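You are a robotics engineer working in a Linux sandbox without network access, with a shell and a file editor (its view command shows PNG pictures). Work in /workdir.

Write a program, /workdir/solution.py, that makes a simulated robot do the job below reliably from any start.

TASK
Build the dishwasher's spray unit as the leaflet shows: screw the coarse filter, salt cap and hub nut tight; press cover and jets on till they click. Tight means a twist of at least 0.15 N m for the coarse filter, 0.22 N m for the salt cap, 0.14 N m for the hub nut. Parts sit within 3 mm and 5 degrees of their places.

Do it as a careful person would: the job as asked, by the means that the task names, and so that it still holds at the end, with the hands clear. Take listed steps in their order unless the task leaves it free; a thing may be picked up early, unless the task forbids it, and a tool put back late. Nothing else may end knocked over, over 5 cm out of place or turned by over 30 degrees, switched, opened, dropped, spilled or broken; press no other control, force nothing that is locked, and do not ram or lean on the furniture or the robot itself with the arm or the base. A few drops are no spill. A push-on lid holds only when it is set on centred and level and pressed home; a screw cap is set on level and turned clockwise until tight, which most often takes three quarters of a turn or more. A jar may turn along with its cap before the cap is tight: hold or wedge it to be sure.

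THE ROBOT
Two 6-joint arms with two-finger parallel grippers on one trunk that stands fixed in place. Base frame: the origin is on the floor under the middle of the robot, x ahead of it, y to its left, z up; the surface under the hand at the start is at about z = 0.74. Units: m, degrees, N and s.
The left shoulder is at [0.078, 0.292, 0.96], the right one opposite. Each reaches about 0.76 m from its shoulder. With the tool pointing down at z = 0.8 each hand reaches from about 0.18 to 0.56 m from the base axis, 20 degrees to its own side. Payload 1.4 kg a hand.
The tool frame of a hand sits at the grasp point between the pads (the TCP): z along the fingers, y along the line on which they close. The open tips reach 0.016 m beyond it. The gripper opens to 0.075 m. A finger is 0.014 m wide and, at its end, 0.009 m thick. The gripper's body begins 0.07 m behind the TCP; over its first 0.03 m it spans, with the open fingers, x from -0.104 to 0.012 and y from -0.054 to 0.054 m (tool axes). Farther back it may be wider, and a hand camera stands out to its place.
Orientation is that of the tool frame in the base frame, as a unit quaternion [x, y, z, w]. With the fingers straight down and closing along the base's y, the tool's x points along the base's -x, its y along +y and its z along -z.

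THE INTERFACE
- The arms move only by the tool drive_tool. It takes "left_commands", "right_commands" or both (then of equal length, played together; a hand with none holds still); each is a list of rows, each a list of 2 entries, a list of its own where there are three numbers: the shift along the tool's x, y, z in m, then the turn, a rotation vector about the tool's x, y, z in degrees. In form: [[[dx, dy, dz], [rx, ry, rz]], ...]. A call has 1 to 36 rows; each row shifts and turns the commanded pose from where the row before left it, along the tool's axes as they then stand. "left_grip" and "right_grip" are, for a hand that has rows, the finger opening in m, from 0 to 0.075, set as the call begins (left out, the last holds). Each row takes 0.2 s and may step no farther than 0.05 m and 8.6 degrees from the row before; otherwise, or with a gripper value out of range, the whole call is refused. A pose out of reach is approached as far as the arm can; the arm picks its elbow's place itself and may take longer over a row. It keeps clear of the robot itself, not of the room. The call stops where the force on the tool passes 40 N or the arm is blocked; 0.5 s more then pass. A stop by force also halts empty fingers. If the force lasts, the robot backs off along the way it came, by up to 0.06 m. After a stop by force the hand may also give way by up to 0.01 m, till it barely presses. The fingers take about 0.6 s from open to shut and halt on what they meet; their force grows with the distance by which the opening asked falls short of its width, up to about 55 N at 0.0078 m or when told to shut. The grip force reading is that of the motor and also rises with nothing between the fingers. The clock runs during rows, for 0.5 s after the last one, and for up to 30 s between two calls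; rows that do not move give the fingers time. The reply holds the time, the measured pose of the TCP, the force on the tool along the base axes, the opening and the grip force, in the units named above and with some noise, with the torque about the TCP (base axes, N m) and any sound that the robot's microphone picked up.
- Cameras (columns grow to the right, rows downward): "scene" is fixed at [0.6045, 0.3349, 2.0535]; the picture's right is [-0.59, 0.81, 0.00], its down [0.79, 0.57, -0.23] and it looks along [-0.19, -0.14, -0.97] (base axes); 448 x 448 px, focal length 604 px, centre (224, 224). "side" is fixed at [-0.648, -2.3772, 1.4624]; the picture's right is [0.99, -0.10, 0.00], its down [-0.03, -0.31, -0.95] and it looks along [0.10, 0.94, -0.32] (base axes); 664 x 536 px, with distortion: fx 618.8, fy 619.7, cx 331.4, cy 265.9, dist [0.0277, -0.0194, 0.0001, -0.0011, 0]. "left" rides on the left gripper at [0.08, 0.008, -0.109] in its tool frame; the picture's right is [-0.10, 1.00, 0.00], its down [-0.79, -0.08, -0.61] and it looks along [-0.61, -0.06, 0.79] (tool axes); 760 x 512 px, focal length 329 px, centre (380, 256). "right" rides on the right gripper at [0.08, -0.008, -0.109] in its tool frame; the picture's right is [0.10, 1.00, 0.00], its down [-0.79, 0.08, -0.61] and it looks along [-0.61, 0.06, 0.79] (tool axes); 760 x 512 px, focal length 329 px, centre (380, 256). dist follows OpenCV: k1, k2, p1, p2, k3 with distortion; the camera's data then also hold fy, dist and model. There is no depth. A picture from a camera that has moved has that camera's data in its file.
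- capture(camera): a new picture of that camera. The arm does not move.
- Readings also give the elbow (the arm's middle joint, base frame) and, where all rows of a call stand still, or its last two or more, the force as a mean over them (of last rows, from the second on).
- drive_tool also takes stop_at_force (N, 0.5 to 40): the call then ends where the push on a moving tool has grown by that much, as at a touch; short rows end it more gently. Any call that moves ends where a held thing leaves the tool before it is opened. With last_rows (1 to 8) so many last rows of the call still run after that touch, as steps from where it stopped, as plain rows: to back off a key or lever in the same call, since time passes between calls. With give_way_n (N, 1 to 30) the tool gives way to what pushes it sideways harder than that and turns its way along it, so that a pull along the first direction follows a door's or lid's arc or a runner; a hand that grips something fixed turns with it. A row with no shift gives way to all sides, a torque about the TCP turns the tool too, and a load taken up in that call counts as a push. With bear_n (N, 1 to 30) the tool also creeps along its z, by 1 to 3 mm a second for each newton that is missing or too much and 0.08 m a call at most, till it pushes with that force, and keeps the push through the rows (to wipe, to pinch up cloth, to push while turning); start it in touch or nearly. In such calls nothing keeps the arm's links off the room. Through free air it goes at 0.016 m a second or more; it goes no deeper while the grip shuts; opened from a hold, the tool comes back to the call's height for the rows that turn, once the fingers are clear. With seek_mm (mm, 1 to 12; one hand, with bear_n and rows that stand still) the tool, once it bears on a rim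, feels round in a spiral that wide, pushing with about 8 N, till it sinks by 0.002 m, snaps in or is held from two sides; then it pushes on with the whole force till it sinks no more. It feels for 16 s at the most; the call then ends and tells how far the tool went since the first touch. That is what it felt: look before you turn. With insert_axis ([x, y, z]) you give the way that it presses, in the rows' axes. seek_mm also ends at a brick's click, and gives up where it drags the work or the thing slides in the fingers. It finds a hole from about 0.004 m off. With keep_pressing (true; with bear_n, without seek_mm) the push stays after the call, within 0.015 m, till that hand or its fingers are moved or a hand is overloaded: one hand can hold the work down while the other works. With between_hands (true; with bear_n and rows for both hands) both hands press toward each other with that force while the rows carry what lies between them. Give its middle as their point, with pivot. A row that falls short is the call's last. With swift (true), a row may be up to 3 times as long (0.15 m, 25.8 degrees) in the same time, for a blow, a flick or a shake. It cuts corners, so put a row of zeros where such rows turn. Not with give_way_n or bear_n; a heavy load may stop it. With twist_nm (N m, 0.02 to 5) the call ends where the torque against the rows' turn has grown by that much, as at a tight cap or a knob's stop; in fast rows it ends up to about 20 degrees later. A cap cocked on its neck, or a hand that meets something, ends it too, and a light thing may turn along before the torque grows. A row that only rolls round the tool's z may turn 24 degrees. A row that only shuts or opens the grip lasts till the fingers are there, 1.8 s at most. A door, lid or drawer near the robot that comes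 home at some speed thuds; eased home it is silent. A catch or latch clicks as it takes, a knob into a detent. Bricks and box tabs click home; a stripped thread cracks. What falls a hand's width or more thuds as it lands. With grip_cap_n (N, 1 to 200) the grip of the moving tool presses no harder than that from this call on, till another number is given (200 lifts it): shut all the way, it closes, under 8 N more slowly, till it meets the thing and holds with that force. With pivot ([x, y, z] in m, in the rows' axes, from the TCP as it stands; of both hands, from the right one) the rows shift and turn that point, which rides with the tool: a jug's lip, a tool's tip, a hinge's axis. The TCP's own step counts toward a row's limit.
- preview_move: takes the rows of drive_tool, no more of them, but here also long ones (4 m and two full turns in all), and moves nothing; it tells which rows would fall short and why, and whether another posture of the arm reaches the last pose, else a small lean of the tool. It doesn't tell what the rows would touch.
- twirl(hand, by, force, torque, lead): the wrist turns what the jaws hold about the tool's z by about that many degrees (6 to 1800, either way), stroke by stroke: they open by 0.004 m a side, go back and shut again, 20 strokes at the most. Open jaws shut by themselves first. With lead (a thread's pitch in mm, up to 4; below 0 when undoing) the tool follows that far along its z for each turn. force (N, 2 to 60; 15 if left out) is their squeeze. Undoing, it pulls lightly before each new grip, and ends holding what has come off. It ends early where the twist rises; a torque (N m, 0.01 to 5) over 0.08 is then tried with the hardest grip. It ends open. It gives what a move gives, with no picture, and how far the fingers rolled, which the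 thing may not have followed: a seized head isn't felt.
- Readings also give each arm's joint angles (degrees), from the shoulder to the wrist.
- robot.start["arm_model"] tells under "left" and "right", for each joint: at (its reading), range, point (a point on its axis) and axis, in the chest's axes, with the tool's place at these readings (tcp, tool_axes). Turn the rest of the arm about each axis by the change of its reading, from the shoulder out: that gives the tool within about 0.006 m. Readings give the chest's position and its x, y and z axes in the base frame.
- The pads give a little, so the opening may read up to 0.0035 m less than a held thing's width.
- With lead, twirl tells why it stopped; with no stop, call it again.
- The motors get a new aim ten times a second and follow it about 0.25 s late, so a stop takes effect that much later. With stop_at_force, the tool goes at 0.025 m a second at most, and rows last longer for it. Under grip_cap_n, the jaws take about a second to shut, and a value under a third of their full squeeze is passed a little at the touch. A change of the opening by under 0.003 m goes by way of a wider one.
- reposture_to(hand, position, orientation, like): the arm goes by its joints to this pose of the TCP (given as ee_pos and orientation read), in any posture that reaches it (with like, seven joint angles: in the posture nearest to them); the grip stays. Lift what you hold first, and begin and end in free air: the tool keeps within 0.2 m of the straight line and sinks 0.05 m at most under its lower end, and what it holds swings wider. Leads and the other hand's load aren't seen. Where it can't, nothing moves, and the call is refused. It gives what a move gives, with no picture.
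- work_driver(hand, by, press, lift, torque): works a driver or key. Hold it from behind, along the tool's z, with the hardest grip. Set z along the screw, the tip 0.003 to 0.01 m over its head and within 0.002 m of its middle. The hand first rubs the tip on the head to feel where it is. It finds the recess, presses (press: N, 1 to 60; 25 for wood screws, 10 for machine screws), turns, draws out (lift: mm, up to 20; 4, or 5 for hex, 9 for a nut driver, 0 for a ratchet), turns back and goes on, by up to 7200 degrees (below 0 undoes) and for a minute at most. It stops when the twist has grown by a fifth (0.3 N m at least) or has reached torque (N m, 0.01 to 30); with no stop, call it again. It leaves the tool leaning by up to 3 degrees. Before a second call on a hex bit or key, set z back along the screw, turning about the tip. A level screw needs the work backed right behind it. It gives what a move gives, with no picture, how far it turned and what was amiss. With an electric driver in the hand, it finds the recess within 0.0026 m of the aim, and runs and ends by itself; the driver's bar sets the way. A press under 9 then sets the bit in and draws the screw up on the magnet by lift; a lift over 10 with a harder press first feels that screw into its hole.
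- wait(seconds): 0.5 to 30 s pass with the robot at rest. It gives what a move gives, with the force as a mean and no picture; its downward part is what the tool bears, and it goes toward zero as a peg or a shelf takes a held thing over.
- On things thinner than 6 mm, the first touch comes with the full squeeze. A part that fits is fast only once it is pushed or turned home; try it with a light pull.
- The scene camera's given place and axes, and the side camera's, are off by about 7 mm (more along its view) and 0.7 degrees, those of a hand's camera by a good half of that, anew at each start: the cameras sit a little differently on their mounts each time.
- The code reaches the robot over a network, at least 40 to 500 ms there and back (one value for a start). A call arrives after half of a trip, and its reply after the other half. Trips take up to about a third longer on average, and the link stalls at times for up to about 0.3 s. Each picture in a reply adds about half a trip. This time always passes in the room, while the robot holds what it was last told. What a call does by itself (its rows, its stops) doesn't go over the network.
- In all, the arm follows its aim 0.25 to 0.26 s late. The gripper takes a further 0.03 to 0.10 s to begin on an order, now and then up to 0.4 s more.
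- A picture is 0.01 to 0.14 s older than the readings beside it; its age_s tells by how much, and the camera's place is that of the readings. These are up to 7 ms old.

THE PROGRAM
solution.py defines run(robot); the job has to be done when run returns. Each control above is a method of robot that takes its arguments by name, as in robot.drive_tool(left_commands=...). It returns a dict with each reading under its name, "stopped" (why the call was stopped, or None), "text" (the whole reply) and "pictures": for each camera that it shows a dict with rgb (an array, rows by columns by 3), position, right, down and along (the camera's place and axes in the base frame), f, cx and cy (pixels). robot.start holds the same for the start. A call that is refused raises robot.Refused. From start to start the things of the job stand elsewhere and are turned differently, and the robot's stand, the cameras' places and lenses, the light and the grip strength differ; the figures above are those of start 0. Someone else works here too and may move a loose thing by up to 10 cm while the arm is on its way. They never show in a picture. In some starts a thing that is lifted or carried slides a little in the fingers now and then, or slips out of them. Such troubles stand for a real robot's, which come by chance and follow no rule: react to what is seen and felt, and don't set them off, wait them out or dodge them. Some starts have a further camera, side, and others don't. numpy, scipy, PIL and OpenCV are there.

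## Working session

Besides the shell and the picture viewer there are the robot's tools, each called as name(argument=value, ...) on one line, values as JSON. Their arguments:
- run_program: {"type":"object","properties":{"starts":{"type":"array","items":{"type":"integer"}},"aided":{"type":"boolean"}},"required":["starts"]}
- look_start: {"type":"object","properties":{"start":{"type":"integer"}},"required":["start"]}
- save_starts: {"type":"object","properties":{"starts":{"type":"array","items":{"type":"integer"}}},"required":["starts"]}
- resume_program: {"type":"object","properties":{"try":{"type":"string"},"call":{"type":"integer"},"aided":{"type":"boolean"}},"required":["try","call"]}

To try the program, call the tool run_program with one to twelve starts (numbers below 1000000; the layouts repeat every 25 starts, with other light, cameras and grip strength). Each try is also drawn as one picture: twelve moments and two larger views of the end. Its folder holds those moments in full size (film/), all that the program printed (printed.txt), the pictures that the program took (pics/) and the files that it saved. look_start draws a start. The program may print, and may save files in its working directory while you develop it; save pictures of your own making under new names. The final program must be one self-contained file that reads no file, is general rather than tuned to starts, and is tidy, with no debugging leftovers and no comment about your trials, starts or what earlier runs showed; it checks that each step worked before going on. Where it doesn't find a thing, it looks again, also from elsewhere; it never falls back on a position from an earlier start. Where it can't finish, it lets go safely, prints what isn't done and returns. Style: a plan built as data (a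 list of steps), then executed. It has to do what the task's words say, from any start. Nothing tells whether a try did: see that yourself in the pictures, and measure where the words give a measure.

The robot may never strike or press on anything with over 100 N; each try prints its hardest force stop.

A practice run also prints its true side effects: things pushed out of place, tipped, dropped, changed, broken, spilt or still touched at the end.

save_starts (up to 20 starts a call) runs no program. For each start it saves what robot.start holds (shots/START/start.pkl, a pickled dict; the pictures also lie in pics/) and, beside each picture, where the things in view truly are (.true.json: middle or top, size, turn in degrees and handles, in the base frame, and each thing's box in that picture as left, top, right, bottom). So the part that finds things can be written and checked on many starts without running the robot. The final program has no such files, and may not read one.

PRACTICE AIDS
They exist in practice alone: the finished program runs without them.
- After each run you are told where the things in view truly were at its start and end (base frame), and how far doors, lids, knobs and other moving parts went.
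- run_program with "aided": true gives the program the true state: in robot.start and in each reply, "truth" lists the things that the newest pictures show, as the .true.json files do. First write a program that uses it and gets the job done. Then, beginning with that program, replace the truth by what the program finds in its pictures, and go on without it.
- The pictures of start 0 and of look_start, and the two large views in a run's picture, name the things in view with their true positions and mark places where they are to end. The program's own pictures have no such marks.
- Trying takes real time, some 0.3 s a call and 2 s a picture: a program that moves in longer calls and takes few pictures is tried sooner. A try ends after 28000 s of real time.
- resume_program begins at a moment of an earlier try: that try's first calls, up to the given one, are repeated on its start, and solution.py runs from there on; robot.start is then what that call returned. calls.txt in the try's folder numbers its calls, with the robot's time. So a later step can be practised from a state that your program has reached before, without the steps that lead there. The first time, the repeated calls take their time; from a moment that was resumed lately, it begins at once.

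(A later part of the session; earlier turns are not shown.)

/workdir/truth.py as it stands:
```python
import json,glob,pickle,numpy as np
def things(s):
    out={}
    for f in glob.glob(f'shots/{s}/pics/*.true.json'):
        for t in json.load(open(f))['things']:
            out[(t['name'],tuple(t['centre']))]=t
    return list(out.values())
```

```bash
cd /workdir && ls && wc -l src/*.py && cat src/geom.py src/shape.py src/models.py
```

```text
an1.py
an2.py
ba0.py
ba1.py
base.py
cal0.py
dev.py
exp1.py
exp2.py
exp3.py
exp4.py
grip0.py
grip1.py
hgt.py
kin.py
ov.py
pics
runs
shape_old.py
shots
solution.py
src
start0
stat1.py
stat2.py
stiff0.py
t_arm.py
t_tub.py
tmp
truth.py
  211 src/arm.py
   78 src/geom.py
   50 src/models.py
   74 src/parts.py
   99 src/shape.py
  195 src/vision.py
  707 total
from dataclasses import dataclass, field

import cv2
import numpy as np
from scipy.optimize import least_squares
from scipy.spatial.transform import Rotation

# ---------------------------------------------------------------- poses (4 x 4 matrices)

X, Y, Z = np.eye(3)


def unit(v):
    return v / (np.linalg.norm(v, axis=-1, keepdims=True) + 1e-12)


def dot(a, b):
    return np.sum(a * b, -1)


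def rot(vector):
    """The rotation matrices of rotation vectors in radians."""
    return Rotation.from_rotvec(np.array(vector, float)).as_matrix()


def turn(axis, degrees):
    return rot(axis * np.radians(degrees)[..., None])


def rotvec(matrix):
    return Rotation.from_matrix(matrix).as_rotvec()


def turned(rotation, vector):
    return (rotation @ np.asarray(vector, float)[..., None])[..., 0]


def angle_about(axis, a, b):
    """The degrees by which a has to turn about the axis to point like b."""
    return np.degrees(np.arctan2(dot(axis, np.cross(a, b)), dot(a, b) - dot(a, axis) * dot(b, axis)))


def pose(position=(0, 0, 0), rotation=np.eye(3)):
    T = np.zeros(np.broadcast_shapes(np.shape(position)[:-1], rotation.shape[:-2]) + (4, 4))
    T[..., :3, :3], T[..., :3, 3], T[..., 3, 3] = rotation, position, 1
    return T


def inverse(T):
    back = np.swapaxes(T[..., :3, :3], -1, -2)
    return pose(-turned(back, T[..., :3, 3]), back)


def apply(T, points):
    """The points as a pose carries them; for many poses, all of the points for each."""
    return np.asarray(points) @ np.swapaxes(T[..., :3, :3], -1, -2) + (T[:3, 3] if T.ndim == 2 else T[:, None, :3, 3])


def nudged(T, step):
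    """T shifted by step[:3] and turned about its own origin by step[3:], along the outer axes."""
    return pose(T[..., :3, 3] + step[..., :3], rot(step[..., 3:]) @ T[..., :3, :3])


def difference(A, B):
    """The step that nudges B into A."""
    return np.concatenate([A[..., :3, 3] - B[..., :3, 3], rotvec(A[..., :3, :3] @ np.swapaxes(B[..., :3, :3], -1, -2))], -1)


def shifted(T, shift):
    return pose(T[..., :3, 3] + shift, T[..., :3, :3])


def heading(T):
    return np.degrees(np.arctan2(T[1, 0], T[0, 0]))


def wrap(degrees, period=360.0):
    return (degrees + period / 2) % period - period / 2


# ---------------------------------------------------------------- shapes of things

# A cue weighs lightness, red against green and yellow against blue so that a thing stands out from its ground.
ANY, LIGHT, DARK, GREY = (0, 0, 0), (1, 0, 0), (-1, 0, 0), (0, -0.5, -2)


class Shape:
    """A thing as a camera sees it: points along its edges, and solids that hide what lies behind.

    An edge point has a tangent, the normals of its two faces, the radius of its rounding and a cue. It
    counts where it is part of the outline or, if it is a crease, wherever one of its faces is seen.
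    """

    def __init__(self):
        self.edges = np.zeros((0, 17))
        self.tubes, self.boxes = [], []

    def edge(self, points, tangent, one, other, bevel=0.0, cue=ANY, crease=False):
        rows = np.zeros((len(points), 17))
        rows[:, 0:3] = points - bevel * (np.asarray(one) + other)
        rows[:, 3:6], rows[:, 6:9], rows[:, 9:12], rows[:, 12:] = tangent, one, other, (bevel, crease, *cue)
        self.edges = np.vstack([self.edges, rows])

    def circle(self, centre, radius, face=1, hole=False, count=48, **look):
        """The upper (face 1) or lower (face -1) rim of an upright cylinder or hole."""
        angles = (np.arange(count) + 0.5) * 2 * np.pi / count
        out = np.c_[np.cos(angles), np.sin(angles), np.zeros(count)]
        self.edge(centre + radius * out, np.cross(Z, out), face * Z, -out if hole else out, **look)

    def line(self, start, end, one, other, count=20, **look):
        start, end = np.array(start), np.array(end)
        self.edge(start + np.linspace(0.06, 0.94, count)[:, None] * (end - start), unit(end - start), one, other, **look)

    def cylinder(self, radius, low, high, xy=(0, 0), bore=0.0, bevel=0.0005, cue=ANY, count=48, foot=True):
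        self.circle((*xy, high), radius, count=count, bevel=bevel, cue=cue)
        if foot:
            self.circle((*xy, low), radius, face=-1, count=count, bevel=bevel, cue=cue)
        heights = np.linspace(low, high, 3 + min(10, int(count * (high - low) / (6 * radius))))[1:-1]
        for side in (1, -1):
            self.edge([(*xy, z) for z in heights], side * Z, np.zeros(3), np.zeros(3), bevel=radius, cue=cue)
        self.tubes.append((*xy, bore, radius, low, high))
        return self

    def block(self, low, high, count=10, **look):
        corners = np.array([low, high])
        for a, b, c in ((0, 1, 2), (1, 2, 0), (2, 0, 1)):
            for i, j in ((0, 0), (0, 1), (1, 0), (1, 1)):
                ends = corners.copy()
                ends[:, b], ends[:, c] = corners[i, b], corners[j, c]
                self.line(*ends, (2 * i - 1) * np.eye(3)[b], (2 * j - 1) * np.eye(3)[c],
                          count=int(count * np.ptp(ends[:, a]) / np.ptp(corners, axis=0).max() + 0.5), **look)
        self.boxes.append(corners)

    def outline(self, eye):
        """The edge points as they lie for an eye there, the way out of the thing at each, and which of them show."""
        core, tangent, one, other = np.hsplit(self.edges[:, :12], 4)
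        bevel = self.edges[:, 12:13]
        ray = core - eye
        across = ray - np.sum(ray * tangent, 1, keepdims=True) * tangent
        out = unit(np.cross(tangent, ray))
        flank = ~one.any(1)
        fronts = (np.sum(one * ray, 1) < 0).astype(int) + (np.sum(other * ray, 1) < 0)
        creased = (fronts == 2) & (self.edges[:, 13] > 0)
        out *= np.where(flank | (np.sum(out * np.where(creased[:, None], other, one + other), 1) > 0), 1, -1)[:, None]
        sine = np.clip(bevel / np.linalg.norm(across, axis=1, keepdims=True), 0, 0.99)
        lean = np.where(creased[:, None], unit(one + other), out * np.sqrt(1 - sine ** 2) - unit(across) * sine)
        return core + bevel * lean, out, flank | (fronts == 1) | creased

    def hides(self, eye, points, margin=0.0):
        """Which of the points the thing's solids hide from the eye."""
        ray = points - eye
        ray = np.where(np.abs(ray) < 1e-9, 1e-9, ray)
        hidden = np.zeros(len(points), bool)
        for low, high in self.boxes:
            a, b = (low - margin - eye) / ray, (high + margin - eye) / ray
            hidden |= np.maximum(np.minimum(a, b).max(1), 0) < np.minimum(np.maximum(a, b).min(1), 1)
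        for x, y, bore, radius, low, high in self.tubes:
            a, b = (low - margin - eye[2]) / ray[:, 2], (high + margin - eye[2]) / ray[:, 2]
            enter, leave = np.maximum(np.minimum(a, b), 0), np.minimum(np.maximum(a, b), 1)
            offset, flat = eye[:2] - (x, y), ray[:, :2]
            nearest = np.clip(-(flat @ offset) / np.sum(flat * flat, 1), enter, leave)
            near, first, last = (np.linalg.norm(offset + t[:, None] * flat, axis=1) for t in (nearest, enter, leave))
            hidden |= (enter < leave) & (near < radius + margin) & (np.maximum(first, last) > bore - margin)
        return hidden

    def distance(self, points):
        """How far each point lies outside the thing's solids."""
        nearest = np.full(points.shape[:-1], np.inf)
        for low, high in self.boxes:
            beyond = np.maximum(low - points, points - high)
            nearest = np.minimum(nearest, np.linalg.norm(np.maximum(beyond, 0), axis=-1) + np.minimum(beyond.max(-1), 0))
        for x, y, _, radius, low, high in self.tubes:
            side = np.hypot(points[..., 0] - x, points[..., 1] - y) - radius
            end = np.maximum(low - points[..., 2], points[..., 2] - high)
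            outside = np.hypot(np.maximum(side, 0), np.maximum(end, 0))
            nearest = np.minimum(nearest, outside + np.minimum(np.maximum(side, end), 0))
        return nearest


# The tub's frame stands on the bench under the post, with y toward the sump. Each part's frame is under its middle.
BENCH = 0.74
NECK, SUMP, DRAIN = (0, -0.078), (0, 0.095), (-0.036, 0.040)
FLOOR, DECK, RIM, NECK_TOP, SHOULDER, POST_TOP = 0.056, 0.075, 0.0815, 0.0935, 0.098, 0.132
PEGS = (0.130, 0.072)


def tub_shape():
    shape, side, near, step, far = Shape(), 0.075, -0.110, -0.050, 0.150
    for s in (1, -1):
        shape.line((s * side, near, DECK), (s * side, step - 0.003, DECK), Z, s * X, 12, cue=DARK)
        shape.line((s * side, step, RIM), (s * side, far, RIM), Z, s * X, 36, cue=DARK, bevel=0.0027)
        shape.line((s * side, near, 0.015), (s * side, near, DECK), -Y, s * X, 6, cue=DARK)
        shape.boxes.append(np.sort([(s * 0.0735, step, 0), (s * 0.067, far - 0.0015, RIM - 0.0015)], axis=0))
    shape.line((-side, near, DECK), (side, near, DECK), Z, -Y, 28, cue=DARK)
    shape.line((-side, far, RIM), (side, far, RIM), Z, Y, 28, cue=DARK, bevel=0.0027)
    shape.boxes += [np.array(box) for box in (
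        ((-side, near, 0), (side, step, DECK)), ((-side, step, 0), (side, far, FLOOR)),
        ((-0.0735, step, 0), (0.0735, step + 0.008, RIM - 0.0015)),
        ((-0.0735, far - 0.008, 0), (0.0735, far - 0.0015, RIM - 0.0015)))]
    shape.cylinder(0.0201, DECK, NECK_TOP, NECK, bevel=0.0017, cue=LIGHT, foot=False)
    shape.circle((*NECK, NECK_TOP), 0.016, hole=True, crease=True, cue=LIGHT)
    shape.cylinder(0.014, FLOOR, SHOULDER, bevel=0.0015, cue=LIGHT, foot=False, count=32)
    shape.cylinder(0.009, SHOULDER - 0.003, POST_TOP, bevel=0.0007, cue=LIGHT, foot=False, count=32)
    shape.circle((*SUMP, FLOOR), 0.0284, hole=True, crease=True, cue=LIGHT)
    shape.circle((*DRAIN, FLOOR), 0.0095, hole=True, crease=True, cue=LIGHT, count=24)
    return shape


# One finger's outline as its own camera sees it, in the tool's frame with the fingers shut.
FINGER = np.array([(-44.0, 1.65, -28), (-7.8, -0.2, 15), (4.7, 0.1, 16.3), (5.6, 2.6, 16), (5.7, 7.3, -11.3), (6.4, 22.8, -50)]) / 1000


def finger_corners(width, side):
    return (FINGER + (0, width / 2, 0)) * (1, side, 1)


def fingers_shape(width):
    shape = Shape()
    for side in (1, -1):
        corners = finger_corners(width, side)
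        for start, end, count in zip(corners, corners[1:], (13, 4, 1, 8, 12)):
            points = start + np.arange(1, count + 1)[:, None] / (count + 2 if count > 12 else count + 1) * (end - start)
            shape.edge(points, side * unit(end - start), np.zeros(3), np.zeros(3), cue=DARK)
    return shape


TUB = tub_shape()
```

```bash
cd /workdir && cat src/parts.py src/vision.py
```

```text
# ---------------------------------------------------------------- the parts

RED, ORANGE, YELLOW, GREEN, BLUE = (0, 1, 0), (0, 0.5, 0.5), (0, 0, 0.9), (0, -1, 0), (0, -0.3, -0.8)
STEEL = (0.35, -0.4, -1.8)


def knob_shape(radius, height, bevel, cue):
    return Shape().cylinder(radius, 0, height, bevel=bevel, cue=cue)


def ring_shape(radius, bore, height, cue):
    shape = Shape().cylinder(radius, 0, height, bore=bore, cue=cue)
    shape.circle((0, 0, height), bore, hole=True, cue=cue)
    shape.circle((0, 0, 0), bore, hole=True, face=-1, cue=cue)
    return shape


def fine_filter_shape():
    shape = Shape().cylinder(0.028, 0.052, 0.066, bore=0.0243, cue=BLUE, count=64)
    shape.circle((0, 0, 0.066), 0.0243, hole=True, cue=BLUE)
    shape.circle((0, 0, 0), 0.026, face=-1, cue=BLUE)
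    shape.tubes.append((0, 0, 0.024, 0.026, 0, 0.052))
    return shape


def coarse_filter_shape():
    shape = Shape().cylinder(0.028, 0.0405, 0.0454, cue=STEEL, count=64).cylinder(0.0181, 0, 0.041, count=32)
    shape.circle((0, 0, 0.0454), 0.018, hole=True, crease=True, cue=LIGHT, count=32)
    shape.block((-0.0265, -0.006, 0.0454), (0.0265, 0.006, 0.056), count=16, bevel=0.0015)
    return shape


PLATE_HOLES, PLATE_HANDLE = ((-0.045, 0.0295), (0.050, 0.0168)), np.array([(-0.0065, -0.0435, 0.003), (0.0285, -0.0305, 0.019)])


def plate_shape():
    shape = Shape()
    shape.block((-0.093, -0.068, 0), (0.093, 0.068, 0.003), count=40, cue=STEEL)
    shape.boxes.clear()
    for x, radius in PLATE_HOLES:
        shape.circle((x, 0, 0.0035), radius, hole=True, crease=True, cue=STEEL)
    shape.block(*PLATE_HANDLE, count=10, bevel=0.001)
    shape.boxes.append(np.array([(-0.093, -0.068, 0), (0.093, 0.068, 0.002)]))
    return shape


BLADE = ((0.022, 0.052, 0.140, 0.150), (0.016, 0.020, 0.0115, 0.006))
BLADE_TOP = 0.014


def spray_arm_shape():
    shape = Shape().cylinder(0.023, 0, 0.018, bore=0.0096, bevel=0.002, cue=STEEL)
    shape.circle((0, 0, 0.018), 0.0096, hole=True, crease=True, cue=LIGHT, count=32)
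    for end in (1, -1):
        for peg in PEGS:
            shape.cylinder(0.0039, BLADE_TOP, 0.018, (end * peg, 0), bevel=0.0003, cue=DARK, count=12)
        for side in (1, -1):
            corners = np.c_[np.transpose(BLADE) * (end, side), [BLADE_TOP] * 4]
            for a, b, count in zip(corners, corners[1:], (5, 18)):
                out = unit(np.cross(b - a, Z)) * -end * side
                shape.line(a, b, Z, out, count, bevel=0.002, cue=STEEL)
        shape.line((end * 0.150, -0.004, BLADE_TOP), (end * 0.150, 0.004, BLADE_TOP), Z, end * X, 3, bevel=0.002, cue=STEEL)
    shape.boxes += [np.array([(-x, -y, 0.002), (x, y, BLADE_TOP - 0.001)]) for x, y in ((0.149, 0.010), (0.105, 0.014), (0.075, 0.017))]
    return shape


SHAPES = {
    'drain valve': knob_shape(0.009, 0.022, 0.002, RED), 'pump cover': knob_shape(0.016, 0.016, 0.0018, ANY),
    'hub nut': knob_shape(0.0165, 0.018, 0.002, BLUE), 'salt cap': knob_shape(0.026, 0.020, 0.002, GREEN),
    'orange jet': knob_shape(0.008, 0.016, 0.0018, ORANGE), 'white jet': knob_shape(0.008, 0.013, 0.0015, ANY),
    'salt seal': ring_shape(0.026, 0.021, 0.005, ORANGE), 'bearing washer': ring_shape(0.017, 0.010, 0.006, YELLOW),
    'fine filter': fine_filter_shape(), 'coarse filter': coarse_filter_shape(), 'mesh plate': plate_shape(), 'spray arm': spray_arm_shape()}


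# ---------------------------------------------------------------- pictures

OPPONENT = np.float32([(1 / 3, 1 / 3, 1 / 3), (1, -1, 0), (0.5, 0.5, -1)])


def spread(shift, degrees):
    """A covariance for a pose: shift in mm and turn in degrees, each as one number or one for each axis."""
    return np.diag(np.r_[np.ones(3) * shift / 1000, np.radians(np.ones(3) * degrees)] ** 2 + 1e-12)


def reframed(covariance, rotation):
    both = np.kron(np.eye(2), rotation)
    return both @ covariance @ both.T


def sample(image, pixels):
    flat = pixels.astype(np.float32).reshape(len(pixels), -1, 2)
    return cv2.remap(image, flat, None, cv2.INTER_LINEAR, borderMode=cv2.BORDER_REPLICATE).reshape(pixels.shape[:-1] + image.shape[2:])


def contrast(step, cue):
    """How well colour steps (inside minus outside) agree with the cues; with no cue, any step counts."""
    return np.where(cue.any(-1), np.sum(step * cue, -1), np.linalg.norm(step * (1, 1.3, 1.3), axis=-1))


@dataclass
class Fit:
    pose: np.ndarray
    information: np.ndarray = None
    share: float = 0.0
    count: int = 0

    def good(self, share=0.6, count=12):
        return self.share >= share and self.count >= count


class Picture:
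    """A hand camera's picture, with the pose of that camera and the pixels that the hand leaves free."""

    def __init__(self, shot, camera, mount, width, balance):
        self.f, self.centre = shot["f"], np.array([shot["cx"], shot["cy"]]) - 0.5
        self.rgb = shot["rgb"].astype(np.float32) * np.float32(balance)
        self.colour = self.rgb @ OPPONENT.T
        self.camera = mount
        hand = np.zeros(self.rgb.shape[:2], np.uint8)
        for side in (1, -1):
            beyond = np.array([(0.006, 0.026, -0.060), (0.006, 0.026, -0.085), (-0.06, 0.002, -0.085), (-0.06, 0.002, -0.04)])
            corners = np.vstack([finger_corners(width, side), (beyond + (0, width / 2, 0)) * (1, side, 1)])
            cv2.fillPoly(hand, [np.int32(self.project(corners) + 0.5)], 1)
        rail = self.project([(0.006, -0.07, -0.058), (0.006, 0.07, -0.058), (0.006, 0.07, -0.1), (0.006, -0.07, -0.1)])
        cv2.fillPoly(hand, [np.int32(rail)], 1)
        self.free = cv2.dilate(hand, np.ones((7, 7), np.uint8)) == 0
        self.free[:2] = self.free[430:] = self.free[:, :2] = self.free[:, -2:] = False
        self.camera = camera

    def project(self, points):
        local = apply(inverse(self.camera), points)
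        return local[..., :2] / np.maximum(local[..., 2:], 0.005) * self.f + self.centre

    def shows(self, pixels):
        whole = np.clip(pixels + 0.5, 0, np.array(self.free.shape[::-1]) - 1).astype(int)
        return self.free[whole[..., 1], whole[..., 0]]

    def on_plane(self, pixels, height):
        rays = np.c_[(np.atleast_2d(pixels) - self.centre) / self.f, np.ones(len(np.atleast_2d(pixels)))] @ self.camera[:3, :3].T
        return self.camera[:3, 3] + rays * (height - self.camera[2, 3]) / np.minimum(rays[:, 2:], -1e-3)

    def edges(self, shape, at, others=(), masked=True):
        """The shape's edge points that should show: their indices, places, pixels and outward normals in the picture."""
        eye = apply(inverse(at), self.camera[:3, 3])
        local, out, seen = shape.outline(eye)
        seen &= ~shape.hides(eye, local + 0.0008 * out + 0.002 * unit(eye - local))
        points = apply(at, local)
        pixels = self.project(points)
        if masked:
            seen &= self.shows(pixels)
        for other, there in others:
            back = inverse(there)
            seen[seen] = ~other.hides(apply(back, self.camera[:3, 3]), apply(back, points[seen]), 0.001)
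        index = np.flatnonzero(seen)
        along = unit(self.project(apply(at, local[index] + 1e-4 * shape.edges[index, 3:6])) - pixels[index])
        normals = along[:, ::-1] * (-1, 1)
        outward = self.project(apply(at, local[index] + 1e-4 * out[index])) - pixels[index]
        return index, points[index], pixels[index], normals * np.sign(np.sum(normals * outward, 1, keepdims=True))

    def probe(self, pixels, normals, offsets):
        """The colours across each edge point at these offsets, averaged a little along the edge."""
        along = normals[:, ::-1] * (-1, 1)
        line = pixels[:, None] + offsets[:, None] * normals[:, None]
        return sum(sample(self.colour, line + step * along[:, None]) for step in (-1.2, 0, 1.2)) / 3

    def sweep(self, shape, at, reach, others=(), masked=True):
        """Slides the shape's outline over the picture, up to reach pixels: the best score and its shift."""
        index, _, pixels, normals = self.edges(shape, at, others, masked)
        if len(index) < 8:
            return 0.0, np.zeros(2)
        keep = slice(None, None, 1 + len(index) // 110)
        pixels, normals, cues = pixels[keep], normals[keep], shape.edges[index[keep], 14:]
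        steps = np.linspace(-reach, reach, 2 * min(15, int(reach / 1.5 + 0.99)) + 1)
        shifts = np.stack(np.meshgrid(steps, steps), -1).reshape(-1, 2)
        gap = max(1.8, reach / 15)
        moved = pixels[:, None] + shifts
        step = sample(self.colour, moved - gap * normals[:, None]) - sample(self.colour, moved + gap * normals[:, None])
        strength = np.maximum(contrast(step, cues[:, None]), 0)
        score = np.mean(strength / (strength + 25) * (self.shows(moved) if masked else 1), 0)
        best = np.argmax(score * (1 - 0.1 * np.sum(shifts ** 2, 1) / max(reach, 1) ** 2))
        return score[best], shifts[best]

    def fit(self, shape, start, covariance, others=(), reach=0.0, masked=True, guess=None):
        """The pose near start (known to within covariance) at which the shape's edges lie on the picture's."""
        at, stiffness, bias = start if guess is None else guess, np.linalg.inv(covariance), 0.0
        prior = np.block([[stiffness, np.zeros((6, 1))], [np.zeros((1, 6)), 1 / 0.25 ** 2]])
        shift = self.sweep(shape, at, reach, others, masked)[1] if reach else np.zeros(2)
        for span in (7, 5, 4, 3, 2.5, 2, 2) if reach else (4, 3, 2.5, 2, 2):
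            index, points, pixels, normals = self.edges(shape, at, others, masked)
            if len(index) < 6:
                return Fit(start)
            offsets = np.arange(-span - 1.5, span + 1.6, 0.5)
            colours = self.probe(pixels + shift, normals, offsets)
            strength = contrast(colours[:, :-4] - colours[:, 4:], shape.edges[index, None, 14:])
            before, middle, after = strength[:, :-2], strength[:, 1:-1], strength[:, 2:]
            peaks = np.where((middle >= before) & (middle > after), np.maximum(middle, 0), 0)
            best = np.arange(len(index)), np.argmax(np.sqrt(peaks) * np.exp(-(offsets[3:-3] / span) ** 2), 1)
            fine = 0.25 * (before[best] - after[best]) / (before[best] - 2 * middle[best] + after[best] - 1e-6)
            gaps = offsets[3:-3][best[1]] + np.clip(fine, -0.25, 0.25) + normals @ shift - bias
            clear = np.clip((peaks[best] - 4) / 16, 0, 1)

            local = apply(inverse(self.camera), points)
            slope = np.c_[normals, -np.sum(normals * local[:, :2], 1) / local[:, 2]] * self.f / local[:, 2:] @ self.camera[:3, :3].T
            jacobian = np.c_[slope, np.cross(points - at[:3, 3], slope), np.ones(len(index))]
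            misses, error = gaps - normals @ shift, np.r_[difference(at, start), bias]
            for _ in range(3):
                weights = clear / (1 + (misses / (0.35 * span)) ** 2) ** 2 / 0.7 ** 2
                normal = jacobian.T @ (weights[:, None] * jacobian)
                step = np.linalg.solve(normal + prior, jacobian.T @ (weights * gaps) - prior @ error)
                misses = gaps - jacobian @ step
            at, bias, shift = nudged(at, step[:6]), bias + step[6], np.zeros(2)
        hits = (np.abs(misses) < 1.0) & (clear > 0.15)
        information = normal[:6, :6] - np.outer(normal[:6, 6], normal[:6, 6]) / (normal[6, 6] + prior[6, 6])
        return Fit(at, information, hits.mean(), int(hits.sum()))

    def plan(self, image, frame, height, low, high, cell):
        """An image of this picture as seen from straight above on a level plane, and where it is valid."""
        xs, ys = (np.arange(a, b, cell) for a, b in zip(low, high))
        grid = np.stack([*np.meshgrid(xs, ys, indexing="ij"), np.full((len(xs), len(ys)), height)], -1)
        points = apply(frame, grid)
        pixels = self.project(points)
        steep = unit(self.camera[:3, 3] - points)[..., 2] > 0.45
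        return sample(image, pixels), self.shows(pixels) & steep, points


def ring_mean(image, valid, inner, outer, cell):
    """The mean of a plan view over a ring around each cell, and the share of that ring that is valid."""
    size = int(outer / cell + 1)
    radius = np.hypot(*np.mgrid[-size:size + 1, -size:size + 1]) * cell
    kernel = np.float32(np.clip((outer - radius) / cell + 0.5, 0, 1) * (np.clip((radius - inner) / cell + 0.5, 0, 1) if inner else 1))
    total, share = (cv2.filter2D(np.float32(a), -1, kernel / kernel.sum(), borderType=cv2.BORDER_CONSTANT) for a in (image * valid, valid))
    return total / np.maximum(share, 0.05), share


def peaks_of(score, least, apart, most):
    """The cells of the highest peaks of a score, apart cells from each other."""
    score, found = score.copy(), []
    while len(found) < most and score.max() > least:
        i, j = np.unravel_index(np.argmax(score), score.shape)
        found.append((i, j))
        score[max(0, i - apart):i + apart + 1, max(0, j - apart):j + apart + 1] = least
    return found


def find_tub(picture):
    """Looks for the salt neck, a light ring with dark inside and around it, and turns the tub's outline about it."""
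    cell, fits = 0.002, []
    light, valid, points = picture.plan(np.log(picture.colour[..., 0] + 10), pose(), BENCH + NECK_TOP, (0.1, -0.7), (0.8, 0.7), cell)
    (inside, _), (ring, seen), (around, _) = (ring_mean(light, valid, *band, cell) for band in ((0, 0.012), (0.016, 0.020), (0.025, 0.031)))
    for i, j in peaks_of((ring - np.maximum(inside, around)) * (seen > 0.6), 0.12, 10, 3):
        starts = [pose(points[i, j] - turn(Z, angle) @ (*NECK, NECK_TOP), turn(Z, angle)) for angle in range(-80, 81, 4)]
        scores = np.array([[picture.sweep(TUB, at, 9)[0] * len(picture.edges(TUB, at)[0]) ** 0.5] for at in starts])
        for k, _ in peaks_of(scores, 0, 1, 3):
            fit = picture.fit(TUB, starts[k], spread(10, 3), reach=10)
            fits.append(picture.fit(TUB, starts[k], spread(10, 3), reach=4, guess=fit.pose))
            if fits[-1].good(0.86, 150):
                return fits[-1]
    return Fit(pose())


def find_fingers(picture, width, depths):
    """Where the tool lies in a picture whose camera stands at its supposed mount."""
    shape, view = fingers_shape(width), picture.camera[:3, 2]
    starts = sorted((pose(depth * view) for depth in depths), key=lambda at: -picture.sweep(shape, at, 30, masked=False)[0])
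    fits = [picture.fit(shape, pose(), spread(4, 0.3), reach=30, masked=False, guess=start) for start in starts[:3]]
    fits = [picture.fit(shape, pose(), spread(4, 0.3), reach=4, masked=False, guess=fit.pose) for fit in fits]
    return max(fits, key=lambda fit: fit.count)
```

```bash
cd /workdir && cat src/arm.py exp4.py dev.py
```

```text
# ---------------------------------------------------------------- arms

JOINTS = [0, 1, 3, 4, 5, 6]
DOWN = np.diag([-1.0, 1.0, -1.0])
OPEN = 0.075
PLAY = 0.28        # degrees by which a joint trails its command
LEAST_ELBOW = 28   # degrees; a straighter arm follows badly
STILL = [[0, 0, 0], [0, 0, 0]]


def exact(axes):
    """The rotation nearest to three rounded axes."""
    return Rotation.from_matrix(np.transpose(axes)).as_matrix()


def camera_of(shot):
    return pose(shot["position"], exact([shot["right"], shot["down"], shot["along"]]))


class Chain:
    """An arm's kinematics as its motors know them: a swivel, three parallel joints and a wrist. Angles in degrees."""

    def __init__(self, model, chest):
        self.home, self.limits, points, axes = (np.array(model[key], float)[JOINTS] for key in ("at", "range", "point", "axis"))
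        self.limits[2, 0] = LEAST_ELBOW
        self.points, self.axes = apply(chest, points), unit(axes) @ chest[:3, :3].T
        self.tool = chest @ pose(model["tcp"], exact(model["tool_axes"]))
        self.wrist = self.points[5] + self.axes[5] * dot(self.points[4] - self.points[5], self.axes[5])

    def forward(self, joints):
        T = self.tool
        for i in reversed(range(6)):
            rotation = turn(self.axes[i], joints[..., i] - self.home[i])
            T = pose(self.points[i] - rotation @ self.points[i], rotation) @ T
        return T

    def solve(self, T):
        """The joints for poses; where one is too far, the elbow's angle lies below its limit."""
        (swivel, hinge, _, _, side, shaft), points = self.axes, self.points
        rotation = T[..., :3, :3] @ self.tool[:3, :3].T
        wrist = T[..., :3, 3] + turned(rotation, self.wrist - self.tool[:3, 3]) - points[0]
        swing = angle_about(swivel, self.wrist - points[0], wrist)
        rotation, wrist = turn(swivel, -swing) @ rotation, points[0] + turned(turn(swivel, -swing), wrist)
        new_shaft = turned(rotation, shaft)
        new_side = unit(np.cross(hinge, new_shaft)) * np.sign(dot(side, np.cross(hinge, shaft)))
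        pitch = angle_about(hinge, side, new_side)
        yaw = angle_about(new_side, turned(turn(hinge, pitch), shaft), new_shaft)
        roll = angle_about(new_shaft, new_side, turned(rotation, side))
        span = wrist + turned(turn(hinge, pitch), points[3] - self.wrist) - points[1]
        upper, fore, span = (v - dot(v, hinge)[..., None] * hinge for v in (points[2] - points[1], points[3] - points[2], span))
        cosine = (dot(span, span) - dot(upper, upper) - dot(fore, fore)) / (2 * np.sqrt(dot(upper, upper) * dot(fore, fore)))
        elbow = np.degrees(np.arccos(np.clip(cosine, -1, 1))) - angle_about(hinge, upper, fore)
        kept = np.maximum(elbow, LEAST_ELBOW - self.home[2])
        shoulder = angle_about(hinge, upper + turned(turn(hinge, kept), fore), span)
        return wrap(self.home + np.stack([swing, shoulder, elbow, pitch - shoulder - kept, yaw, roll], -1))

    def slack(self, joints):
        """How many degrees the joints stay within their limits."""
        return np.minimum(joints - self.limits[:, 0], self.limits[:, 1] - joints).min(-1)


class Arm:
    """One arm. Its errors (joint offsets, sag, base, camera mount) turn readings into true poses and back."""

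    DOUBT = np.r_[[2.0] * 6, [0.04] * 2, [0.003] * 3, np.radians([0.3] * 3), [0.004] * 3, np.radians([0.35] * 3)]

    def __init__(self, robot, hand):
        self.robot, self.hand, self.side = robot, hand, 1 if hand == "left" else -1
        start = robot.start
        self.chain = Chain(start["arm_model"][hand], pose(start["chest position"], exact(start["chest axes"])))
        self.errors, self.leaning, self.mount_offsets = np.zeros(len(self.DOUBT)), np.zeros(6), []
        self.read(start)
        self.given_mount = inverse(self.reading) @ camera_of(start["pictures"][hand])

    def read(self, reply):
        self.reply, self.width = reply, reply[self.hand + "_width"]
        self.reading = pose(reply[self.hand + "_ee_pos"], Rotation.from_quat(reply[self.hand + "_orientation"]).as_matrix())
        self.joints = self.chain.solve(self.reading)

    def capture(self):
        """Takes a picture. The camera's place in it is the newest and finest reading of the arm."""
        shot = self.robot.capture(camera=self.hand)["pictures"][self.hand]
        self.mount_offsets.append(difference(inverse(self.reading) @ camera_of(shot), self.given_mount))
        self.joints = self.chain.solve(camera_of(shot) @ inverse(nudged(self.given_mount, np.median(self.mount_offsets, 0))))
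        return shot

    def bend(self, joints, errors):
        """By how much the joints truly differ from their readings."""
        upper, fore, hand = np.moveaxis(np.sin(np.radians(np.cumsum(joints[..., 1:4], -1) - (0, 14, 0))), -1, 0)
        load = 4.6 * fore + 1.6 * hand
        sag = np.stack([0 * load, (0.05 + errors[6]) * (load + 7.9 * upper), (0.05 + errors[7]) * load] + [0 * load] * 3, -1)
        return errors[:6] + sag

    def base(self, errors):
        return nudged(pose(self.chain.points[0]), errors[8:14]) @ pose(-self.chain.points[0])

    def true(self, joints, errors=None):
        errors = self.errors if errors is None else errors
        return self.base(errors) @ self.chain.forward(joints + self.bend(joints, errors))

    def mount(self, errors=None):
        return nudged(self.given_mount, (self.errors if errors is None else errors)[14:])

    def aim(self, T):
        """The joint readings at which the tool truly is at T."""
        joints = self.chain.solve(inverse(self.base(self.errors)) @ T)
        return joints - self.bend(joints - self.errors[:6], self.errors)

    def reaches(self, T, spare=1.0):
        return self.chain.slack(self.aim(T)) > spare

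    @property
    def tool(self):
        return self.true(self.joints)

    def call(self, rows, grip=None, **options):
        self.read(self.robot.drive_tool(**{self.hand + "_commands": rows}, **({} if grip is None else {self.hand + "_grip": float(grip)}), **options))
        return self.reply

    def follow(self, path, grip=None, **options):
        """Leads the joints through a path, a row for each step, with the command ahead by the play of each joint."""
        last, commands = self.joints, [self.joints + PLAY * self.leaning]
        for joints in path:
            moving = np.abs(joints - last) > 0.025
            self.leaning, last = np.where(moving, np.sign(joints - last), self.leaning), np.where(moving, joints, last)
            commands.append(last + PLAY * self.leaning)
        poses = self.chain.forward(np.array(commands))
        rows = []
        for A, B in zip(poses, poses[1:]):
            step = difference(B, A)
            count = int(max(np.linalg.norm(step[:3]) / 0.049, np.linalg.norm(step[3:]) / np.radians(8.4))) + 1
            for k in range(count):
                back = (rot(step[3:] * k / count) @ A[:3, :3]).T
                rows.append([(back @ step[:3] / count).tolist(), np.degrees(back @ step[3:] / count).tolist()])
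        for k in range(0, len(rows), 36):
            if self.call(rows[k:k + 36], grip, **options)["stopped"]:
                break
        return self.reply["stopped"]

    def line(self, start, end, pace):
        """The joints along a straight way, drawn in where it is out of reach."""
        step = difference(end, start)
        count = int(max(np.linalg.norm(step[:3]), 0.3 * np.linalg.norm(step[3:])) / pace) + 1
        return self.within_limits(self.aim(nudged(start, np.linspace(0, 1, count + 1)[1:, None] * step)))

    def sweep(self, start, end, pace):
        """The joints on their own straight way between two poses."""
        start, end = self.within_limits(self.aim(start)), self.within_limits(self.aim(end))
        step = difference(self.true(end), self.true(start))
        count = int(max(np.linalg.norm(step[:3]), np.abs(end - start).max() / 190) / pace) + 1
        return np.linspace(start, end, count + 1)[1:]

    def within_limits(self, joints):
        return np.clip(joints, self.chain.limits[:, 0], self.chain.limits[:, 1] - 0.5)

    def go(self, goal, pace=0.01, grip=None, **options):
        return self.follow(self.line(self.tool, goal, pace), grip, **options)

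    def miss(self, goal):
        step = difference(goal, self.tool)
        return max(np.linalg.norm(step[:2]), 0.5 * abs(step[2]), 0.04 * np.linalg.norm(step[3:]))

    def settle(self, goal, tolerance=0.0004, tries=5):
        """Goes to a pose nearby and takes out what friction leaves."""
        for _ in range(tries):
            if self.miss(goal) < tolerance or self.go(goal):
                break
        return self.miss(goal)


class Calibration:
    """Finds the errors of both arms and the tub's place from all sightings of the tub and of the fingers."""

    def __init__(self, arms):
        self.arms, self.place, self.sightings = arms, None, {arm: ([], []) for arm in arms}

    @property
    def tub(self):
        return pose((*self.place[:2], BENCH), turn(Z, self.place[2]))

    def add(self, arm, camera, fit, is_tub):
        """A fit made with the camera supposed there: of the tub in the room, or of the fingers in the tool's frame."""
        noise = np.linalg.inv(spread(0.6, 0.12) if is_tub else spread(0.3, 0.25))
        values, vectors = np.linalg.eigh(noise - noise @ np.linalg.solve(fit.information + noise, noise))
        self.sightings[arm][is_tub].append((arm.joints, inverse(camera) @ fit.pose, (vectors * np.sqrt(np.maximum(values, 0))).T))
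        if is_tub and self.place is None:
            self.place = np.r_[fit.pose[:2, 3], heading(fit.pose)]

    def misses(self, guess):
        misses = [guess[:3] * 1e-6]
        for arm, errors in zip(self.arms, np.split(guess[3:] * np.tile(Arm.DOUBT, 2), 2)):
            for is_tub, sightings in enumerate(self.sightings[arm]):
                if sightings:
                    joints, seen, weights = map(np.array, zip(*sightings))
                    seen = arm.mount(errors) @ seen
                    if is_tub:
                        seen = arm.true(joints, errors) @ seen
                    miss = turned(weights, difference(seen, pose((*guess[:2], BENCH), turn(Z, guess[2])) if is_tub else pose()))
                    size = dot(miss, miss)[:, None] + 1e-9
                    misses.append((miss * np.sqrt(30 * np.log1p(size / 30) / size)).ravel())
        return np.concatenate(misses + [guess[3:]])

    def solve(self):
        place = np.zeros(3) if self.place is None else self.place
        guess = least_squares(self.misses, np.concatenate([place] + [arm.errors / Arm.DOUBT for arm in self.arms]), x_scale="jac", max_nfev=12, ftol=1e-4).x
        for arm, errors in zip(self.arms, np.split(guess[3:], 2)):
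            arm.errors = errors * Arm.DOUBT
        if self.place is not None:
            self.place = guess[:3]
import pickle,time
def attitudes(yaws,tilts,rolls=(0,)):
    yaw,tilt,roll=(g.ravel().astype(float) for g in np.meshgrid(yaws,tilts,rolls))
    return turn(Z,yaw)@turn(-Y,tilt)@turn(X,roll)@DOWN,yaw,tilt,roll
def run(robot):
    out=open('notes.txt','w')
    def print(*a): out.write(' '.join(map(str,a))+'\n'); out.flush()
    arms=[Arm(robot,h) for h in('left','right')]; cal=Calibration(arms); log=[]; known={}
    def snap(a,tag):
        shot=a.capture(); M=a.mount(); p=Picture(shot,M,M,a.width,(1,1,1))
        if a not in known: f=find_fingers(p,a.width,np.arange(-.012,.013,.002))
        else: f=p.fit(fingers_shape(a.width),pose(),spread(2,.3),reach=4,masked=False)
        if f.good(.7):
            cal.add(a,M,f,False)
            if a not in known: known[a]=0; cal.solve()
        M=a.mount(); p=Picture(shot,a.tool@M,M,a.width,(1,1,1))
        if cal.place is None: g=find_tub(p)
        else:
            g=p.fit(TUB,cal.tub,spread(12,3),reach=45 if not known.get(a) else 20); g=p.fit(TUB,cal.tub,spread(12,3),reach=5,guess=g.pose)
            if not g.good(.86,100) and not known.get(a): g=find_tub(p)
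        print(tag,a.hand,'f%.2f tub %.2f %d'%(f.share,g.share,g.count),np.round(difference(g.pose,cal.tub)*([1000]*3+[57.3]*3),1) if cal.place is not None else '')
        if g.good(.86,70): cal.add(a,p.camera,g,True); cal.solve(); known[a]=known.get(a,0)+1
        log.append(dict(hand=a.hand,joints=a.joints,width=a.width,shot=shot,tag=tag,f=f,g=g,camera=p.camera,M=M))
    def move(a,T):
        path=a.sweep(a.tool,T,.04); a.follow(np.vstack([path,path[-1:],path[-1:]]))
        if a.reply['stopped'] or a.miss(T)>.008: print('miss',a.miss(T),a.reply['stopped'])
    def park(a): move(a,pose((.24,a.side*.365,1.03),turn(Z,a.side*20.)@DOWN))
    def view(a,target,dist,yaws=range(-180,180,15),tilts=(0,10,20,30),want=None):
        R,yaw,tilt,roll=attitudes(yaws,tilts); T=pose(target-R[:,:,2]*dist,R); q=a.aim(T)
        eye=(T@a.mount())[:,:3,3]; v=unit(eye-target)
        cost=np.degrees(np.arccos(v@unit(Z if want is None else want)))+.05*np.abs(q[:,5])+1000*(a.chain.slack(q)<2)+1000*(np.hypot(*(eye[:,:2]-a.chain.points[0,:2]).T)<.12)
        k=np.argmin(cost); return cost[k],T[k]
    for a in arms:
        if a.tool[2,3]<1: a.go(shifted(a.tool,Z*(1.0-a.tool[2,3])),.03)
        snap(a,'start')
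    if cal.place is None:
        for y in(-.2,0,.2):
            a=arms[int(y<=0)]; move(a,view(a,np.array((.42,y,.8)),.22)[1]); snap(a,'search')
            if cal.place is not None: break
    for a,b in(arms,arms[::-1]):
        park(b)
        for yaw in(-60,60,0):
            t=apply(cal.tub,(0,-.02,.08)); az=np.degrees(np.arctan2(*(t-a.chain.points[0])[1::-1]))
            c,T=view(a,t,.14 if yaw else .1,[az+yaw],(0,10,20,30,40))
            if c<1000: move(a,T); snap(a,'cal')
        for x,y in[(x,y) for y in(-.28,-.04,.28) for x in(-.11,.11,.24)]:
            t=apply(cal.tub,(x,y,0)); w=cal.tub[:3,:3]@(np.sign(x)*.15,0,1)
            c,T=view(a,t,.22,want=w)
            if min(arms,key=lambda a:view(a,t,.22,want=w)[0]) is a and c<1000: move(a,T); snap(a,f'{x},{y} cost {c:.0f}')
    print(cal.place,[np.round(a.errors/Arm.DOUBT,1) for a in arms])
    for l in log: l['f']=vars(l['f']); l['g']=vars(l['g'])
    pickle.dump((robot.start,log,cal.place,[a.errors for a in arms]),open('log.pkl','wb'))
import pickle,sys,glob,time,os
for _m in ('geom','shape','models','parts','vision','arm'): exec(compile(open(f'/workdir/src/{_m}.py').read(),f'src/{_m}.py','exec'))
np.set_printoptions(precision=2,suppress=True,linewidth=200)
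def read(pic): return pose(pic['position'],Rotation.from_matrix(np.array([pic['right'],pic['down'],pic['along']]).T).as_matrix())
def MOUNT(h):
    s=1 if h=='left' else -1
    return pose((.08,s*.00786,-.109),Rotation.from_matrix([[-s*.0974,-.787,-.6092],[.99525,-s*.0772,-s*.0594],[0,-.6121,.7908]]).as_matrix())
def canvas(pic,z=1,gain=1): return cv2.resize(np.clip(pic.rgb[:,:,::-1]*gain,0,255).astype('uint8'),None,fx=z,fy=z,interpolation=cv2.INTER_CUBIC)
def draw(im,pic,shape,at,others=(),col=(0,255,0),z=1,masked=True):
    for u in pic.edges(shape,at,others,masked)[2]: cv2.circle(im,np.int32(((u+.5)*z-.5)*16),12,col,-1,cv2.LINE_AA,4)
def montage(ims,cols,name='tmp/a.png'):
    h=max(i.shape[0] for i in ims); w=max(i.shape[1] for i in ims)
    ims=[cv2.copyMakeBorder(i,0,h-i.shape[0],0,w-i.shape[1],cv2.BORDER_CONSTANT) for i in ims]
    while len(ims)%cols: ims.append(ims[0]*0)
    cv2.imwrite('/workdir/'+name,np.vstack([np.hstack(ims[i:i+cols]) for i in range(0,len(ims),cols)]))
from truth import things as _things
def layout(s):
    """true poses: tub, list of (name, pose)"""
    T={}
    for k in (s%25,s%25+25):
        for t in _things(k): T[t['name'],tuple(t['centre'])]=t
    T=list(T.values()); P=lambda t:pose((*t['centre'][:2],t['foot_top_z'][0]),turn(Z,float(t['yaw'])))
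    c=[t for t in T if t['name']=='crumb catcher']
    tub=P(c[0])@pose((-.41,.05,0),turn(Z,90.)) if c else None
    return tub,[(t['name'],P(t)) for t in T]
class FakeRobot: pass
def survey(path):
    st,log,place,errs=pickle.load(open(path+'/log.pkl','rb')); r=FakeRobot(); r.start=st
    arms={h:Arm(r,h) for h in('left','right')}; cal=Calibration(list(arms.values()))
    for l in log:
        a=arms[l['hand']]; a.joints=l['joints']; f,g=Fit(**l['f']),Fit(**l['g'])
        if f.good(.7): cal.add(a,l['M'],f,False)
        if g.good(.86,70): cal.add(a,l['camera'],g,True)
    cal.solve(); cal.solve()
    return st,log,arms,cal
RUNS=sorted(glob.glob('/workdir/runs/009_*')+glob.glob('/workdir/runs/010_*'),key=lambda p:int(p.split('start')[1]))
```

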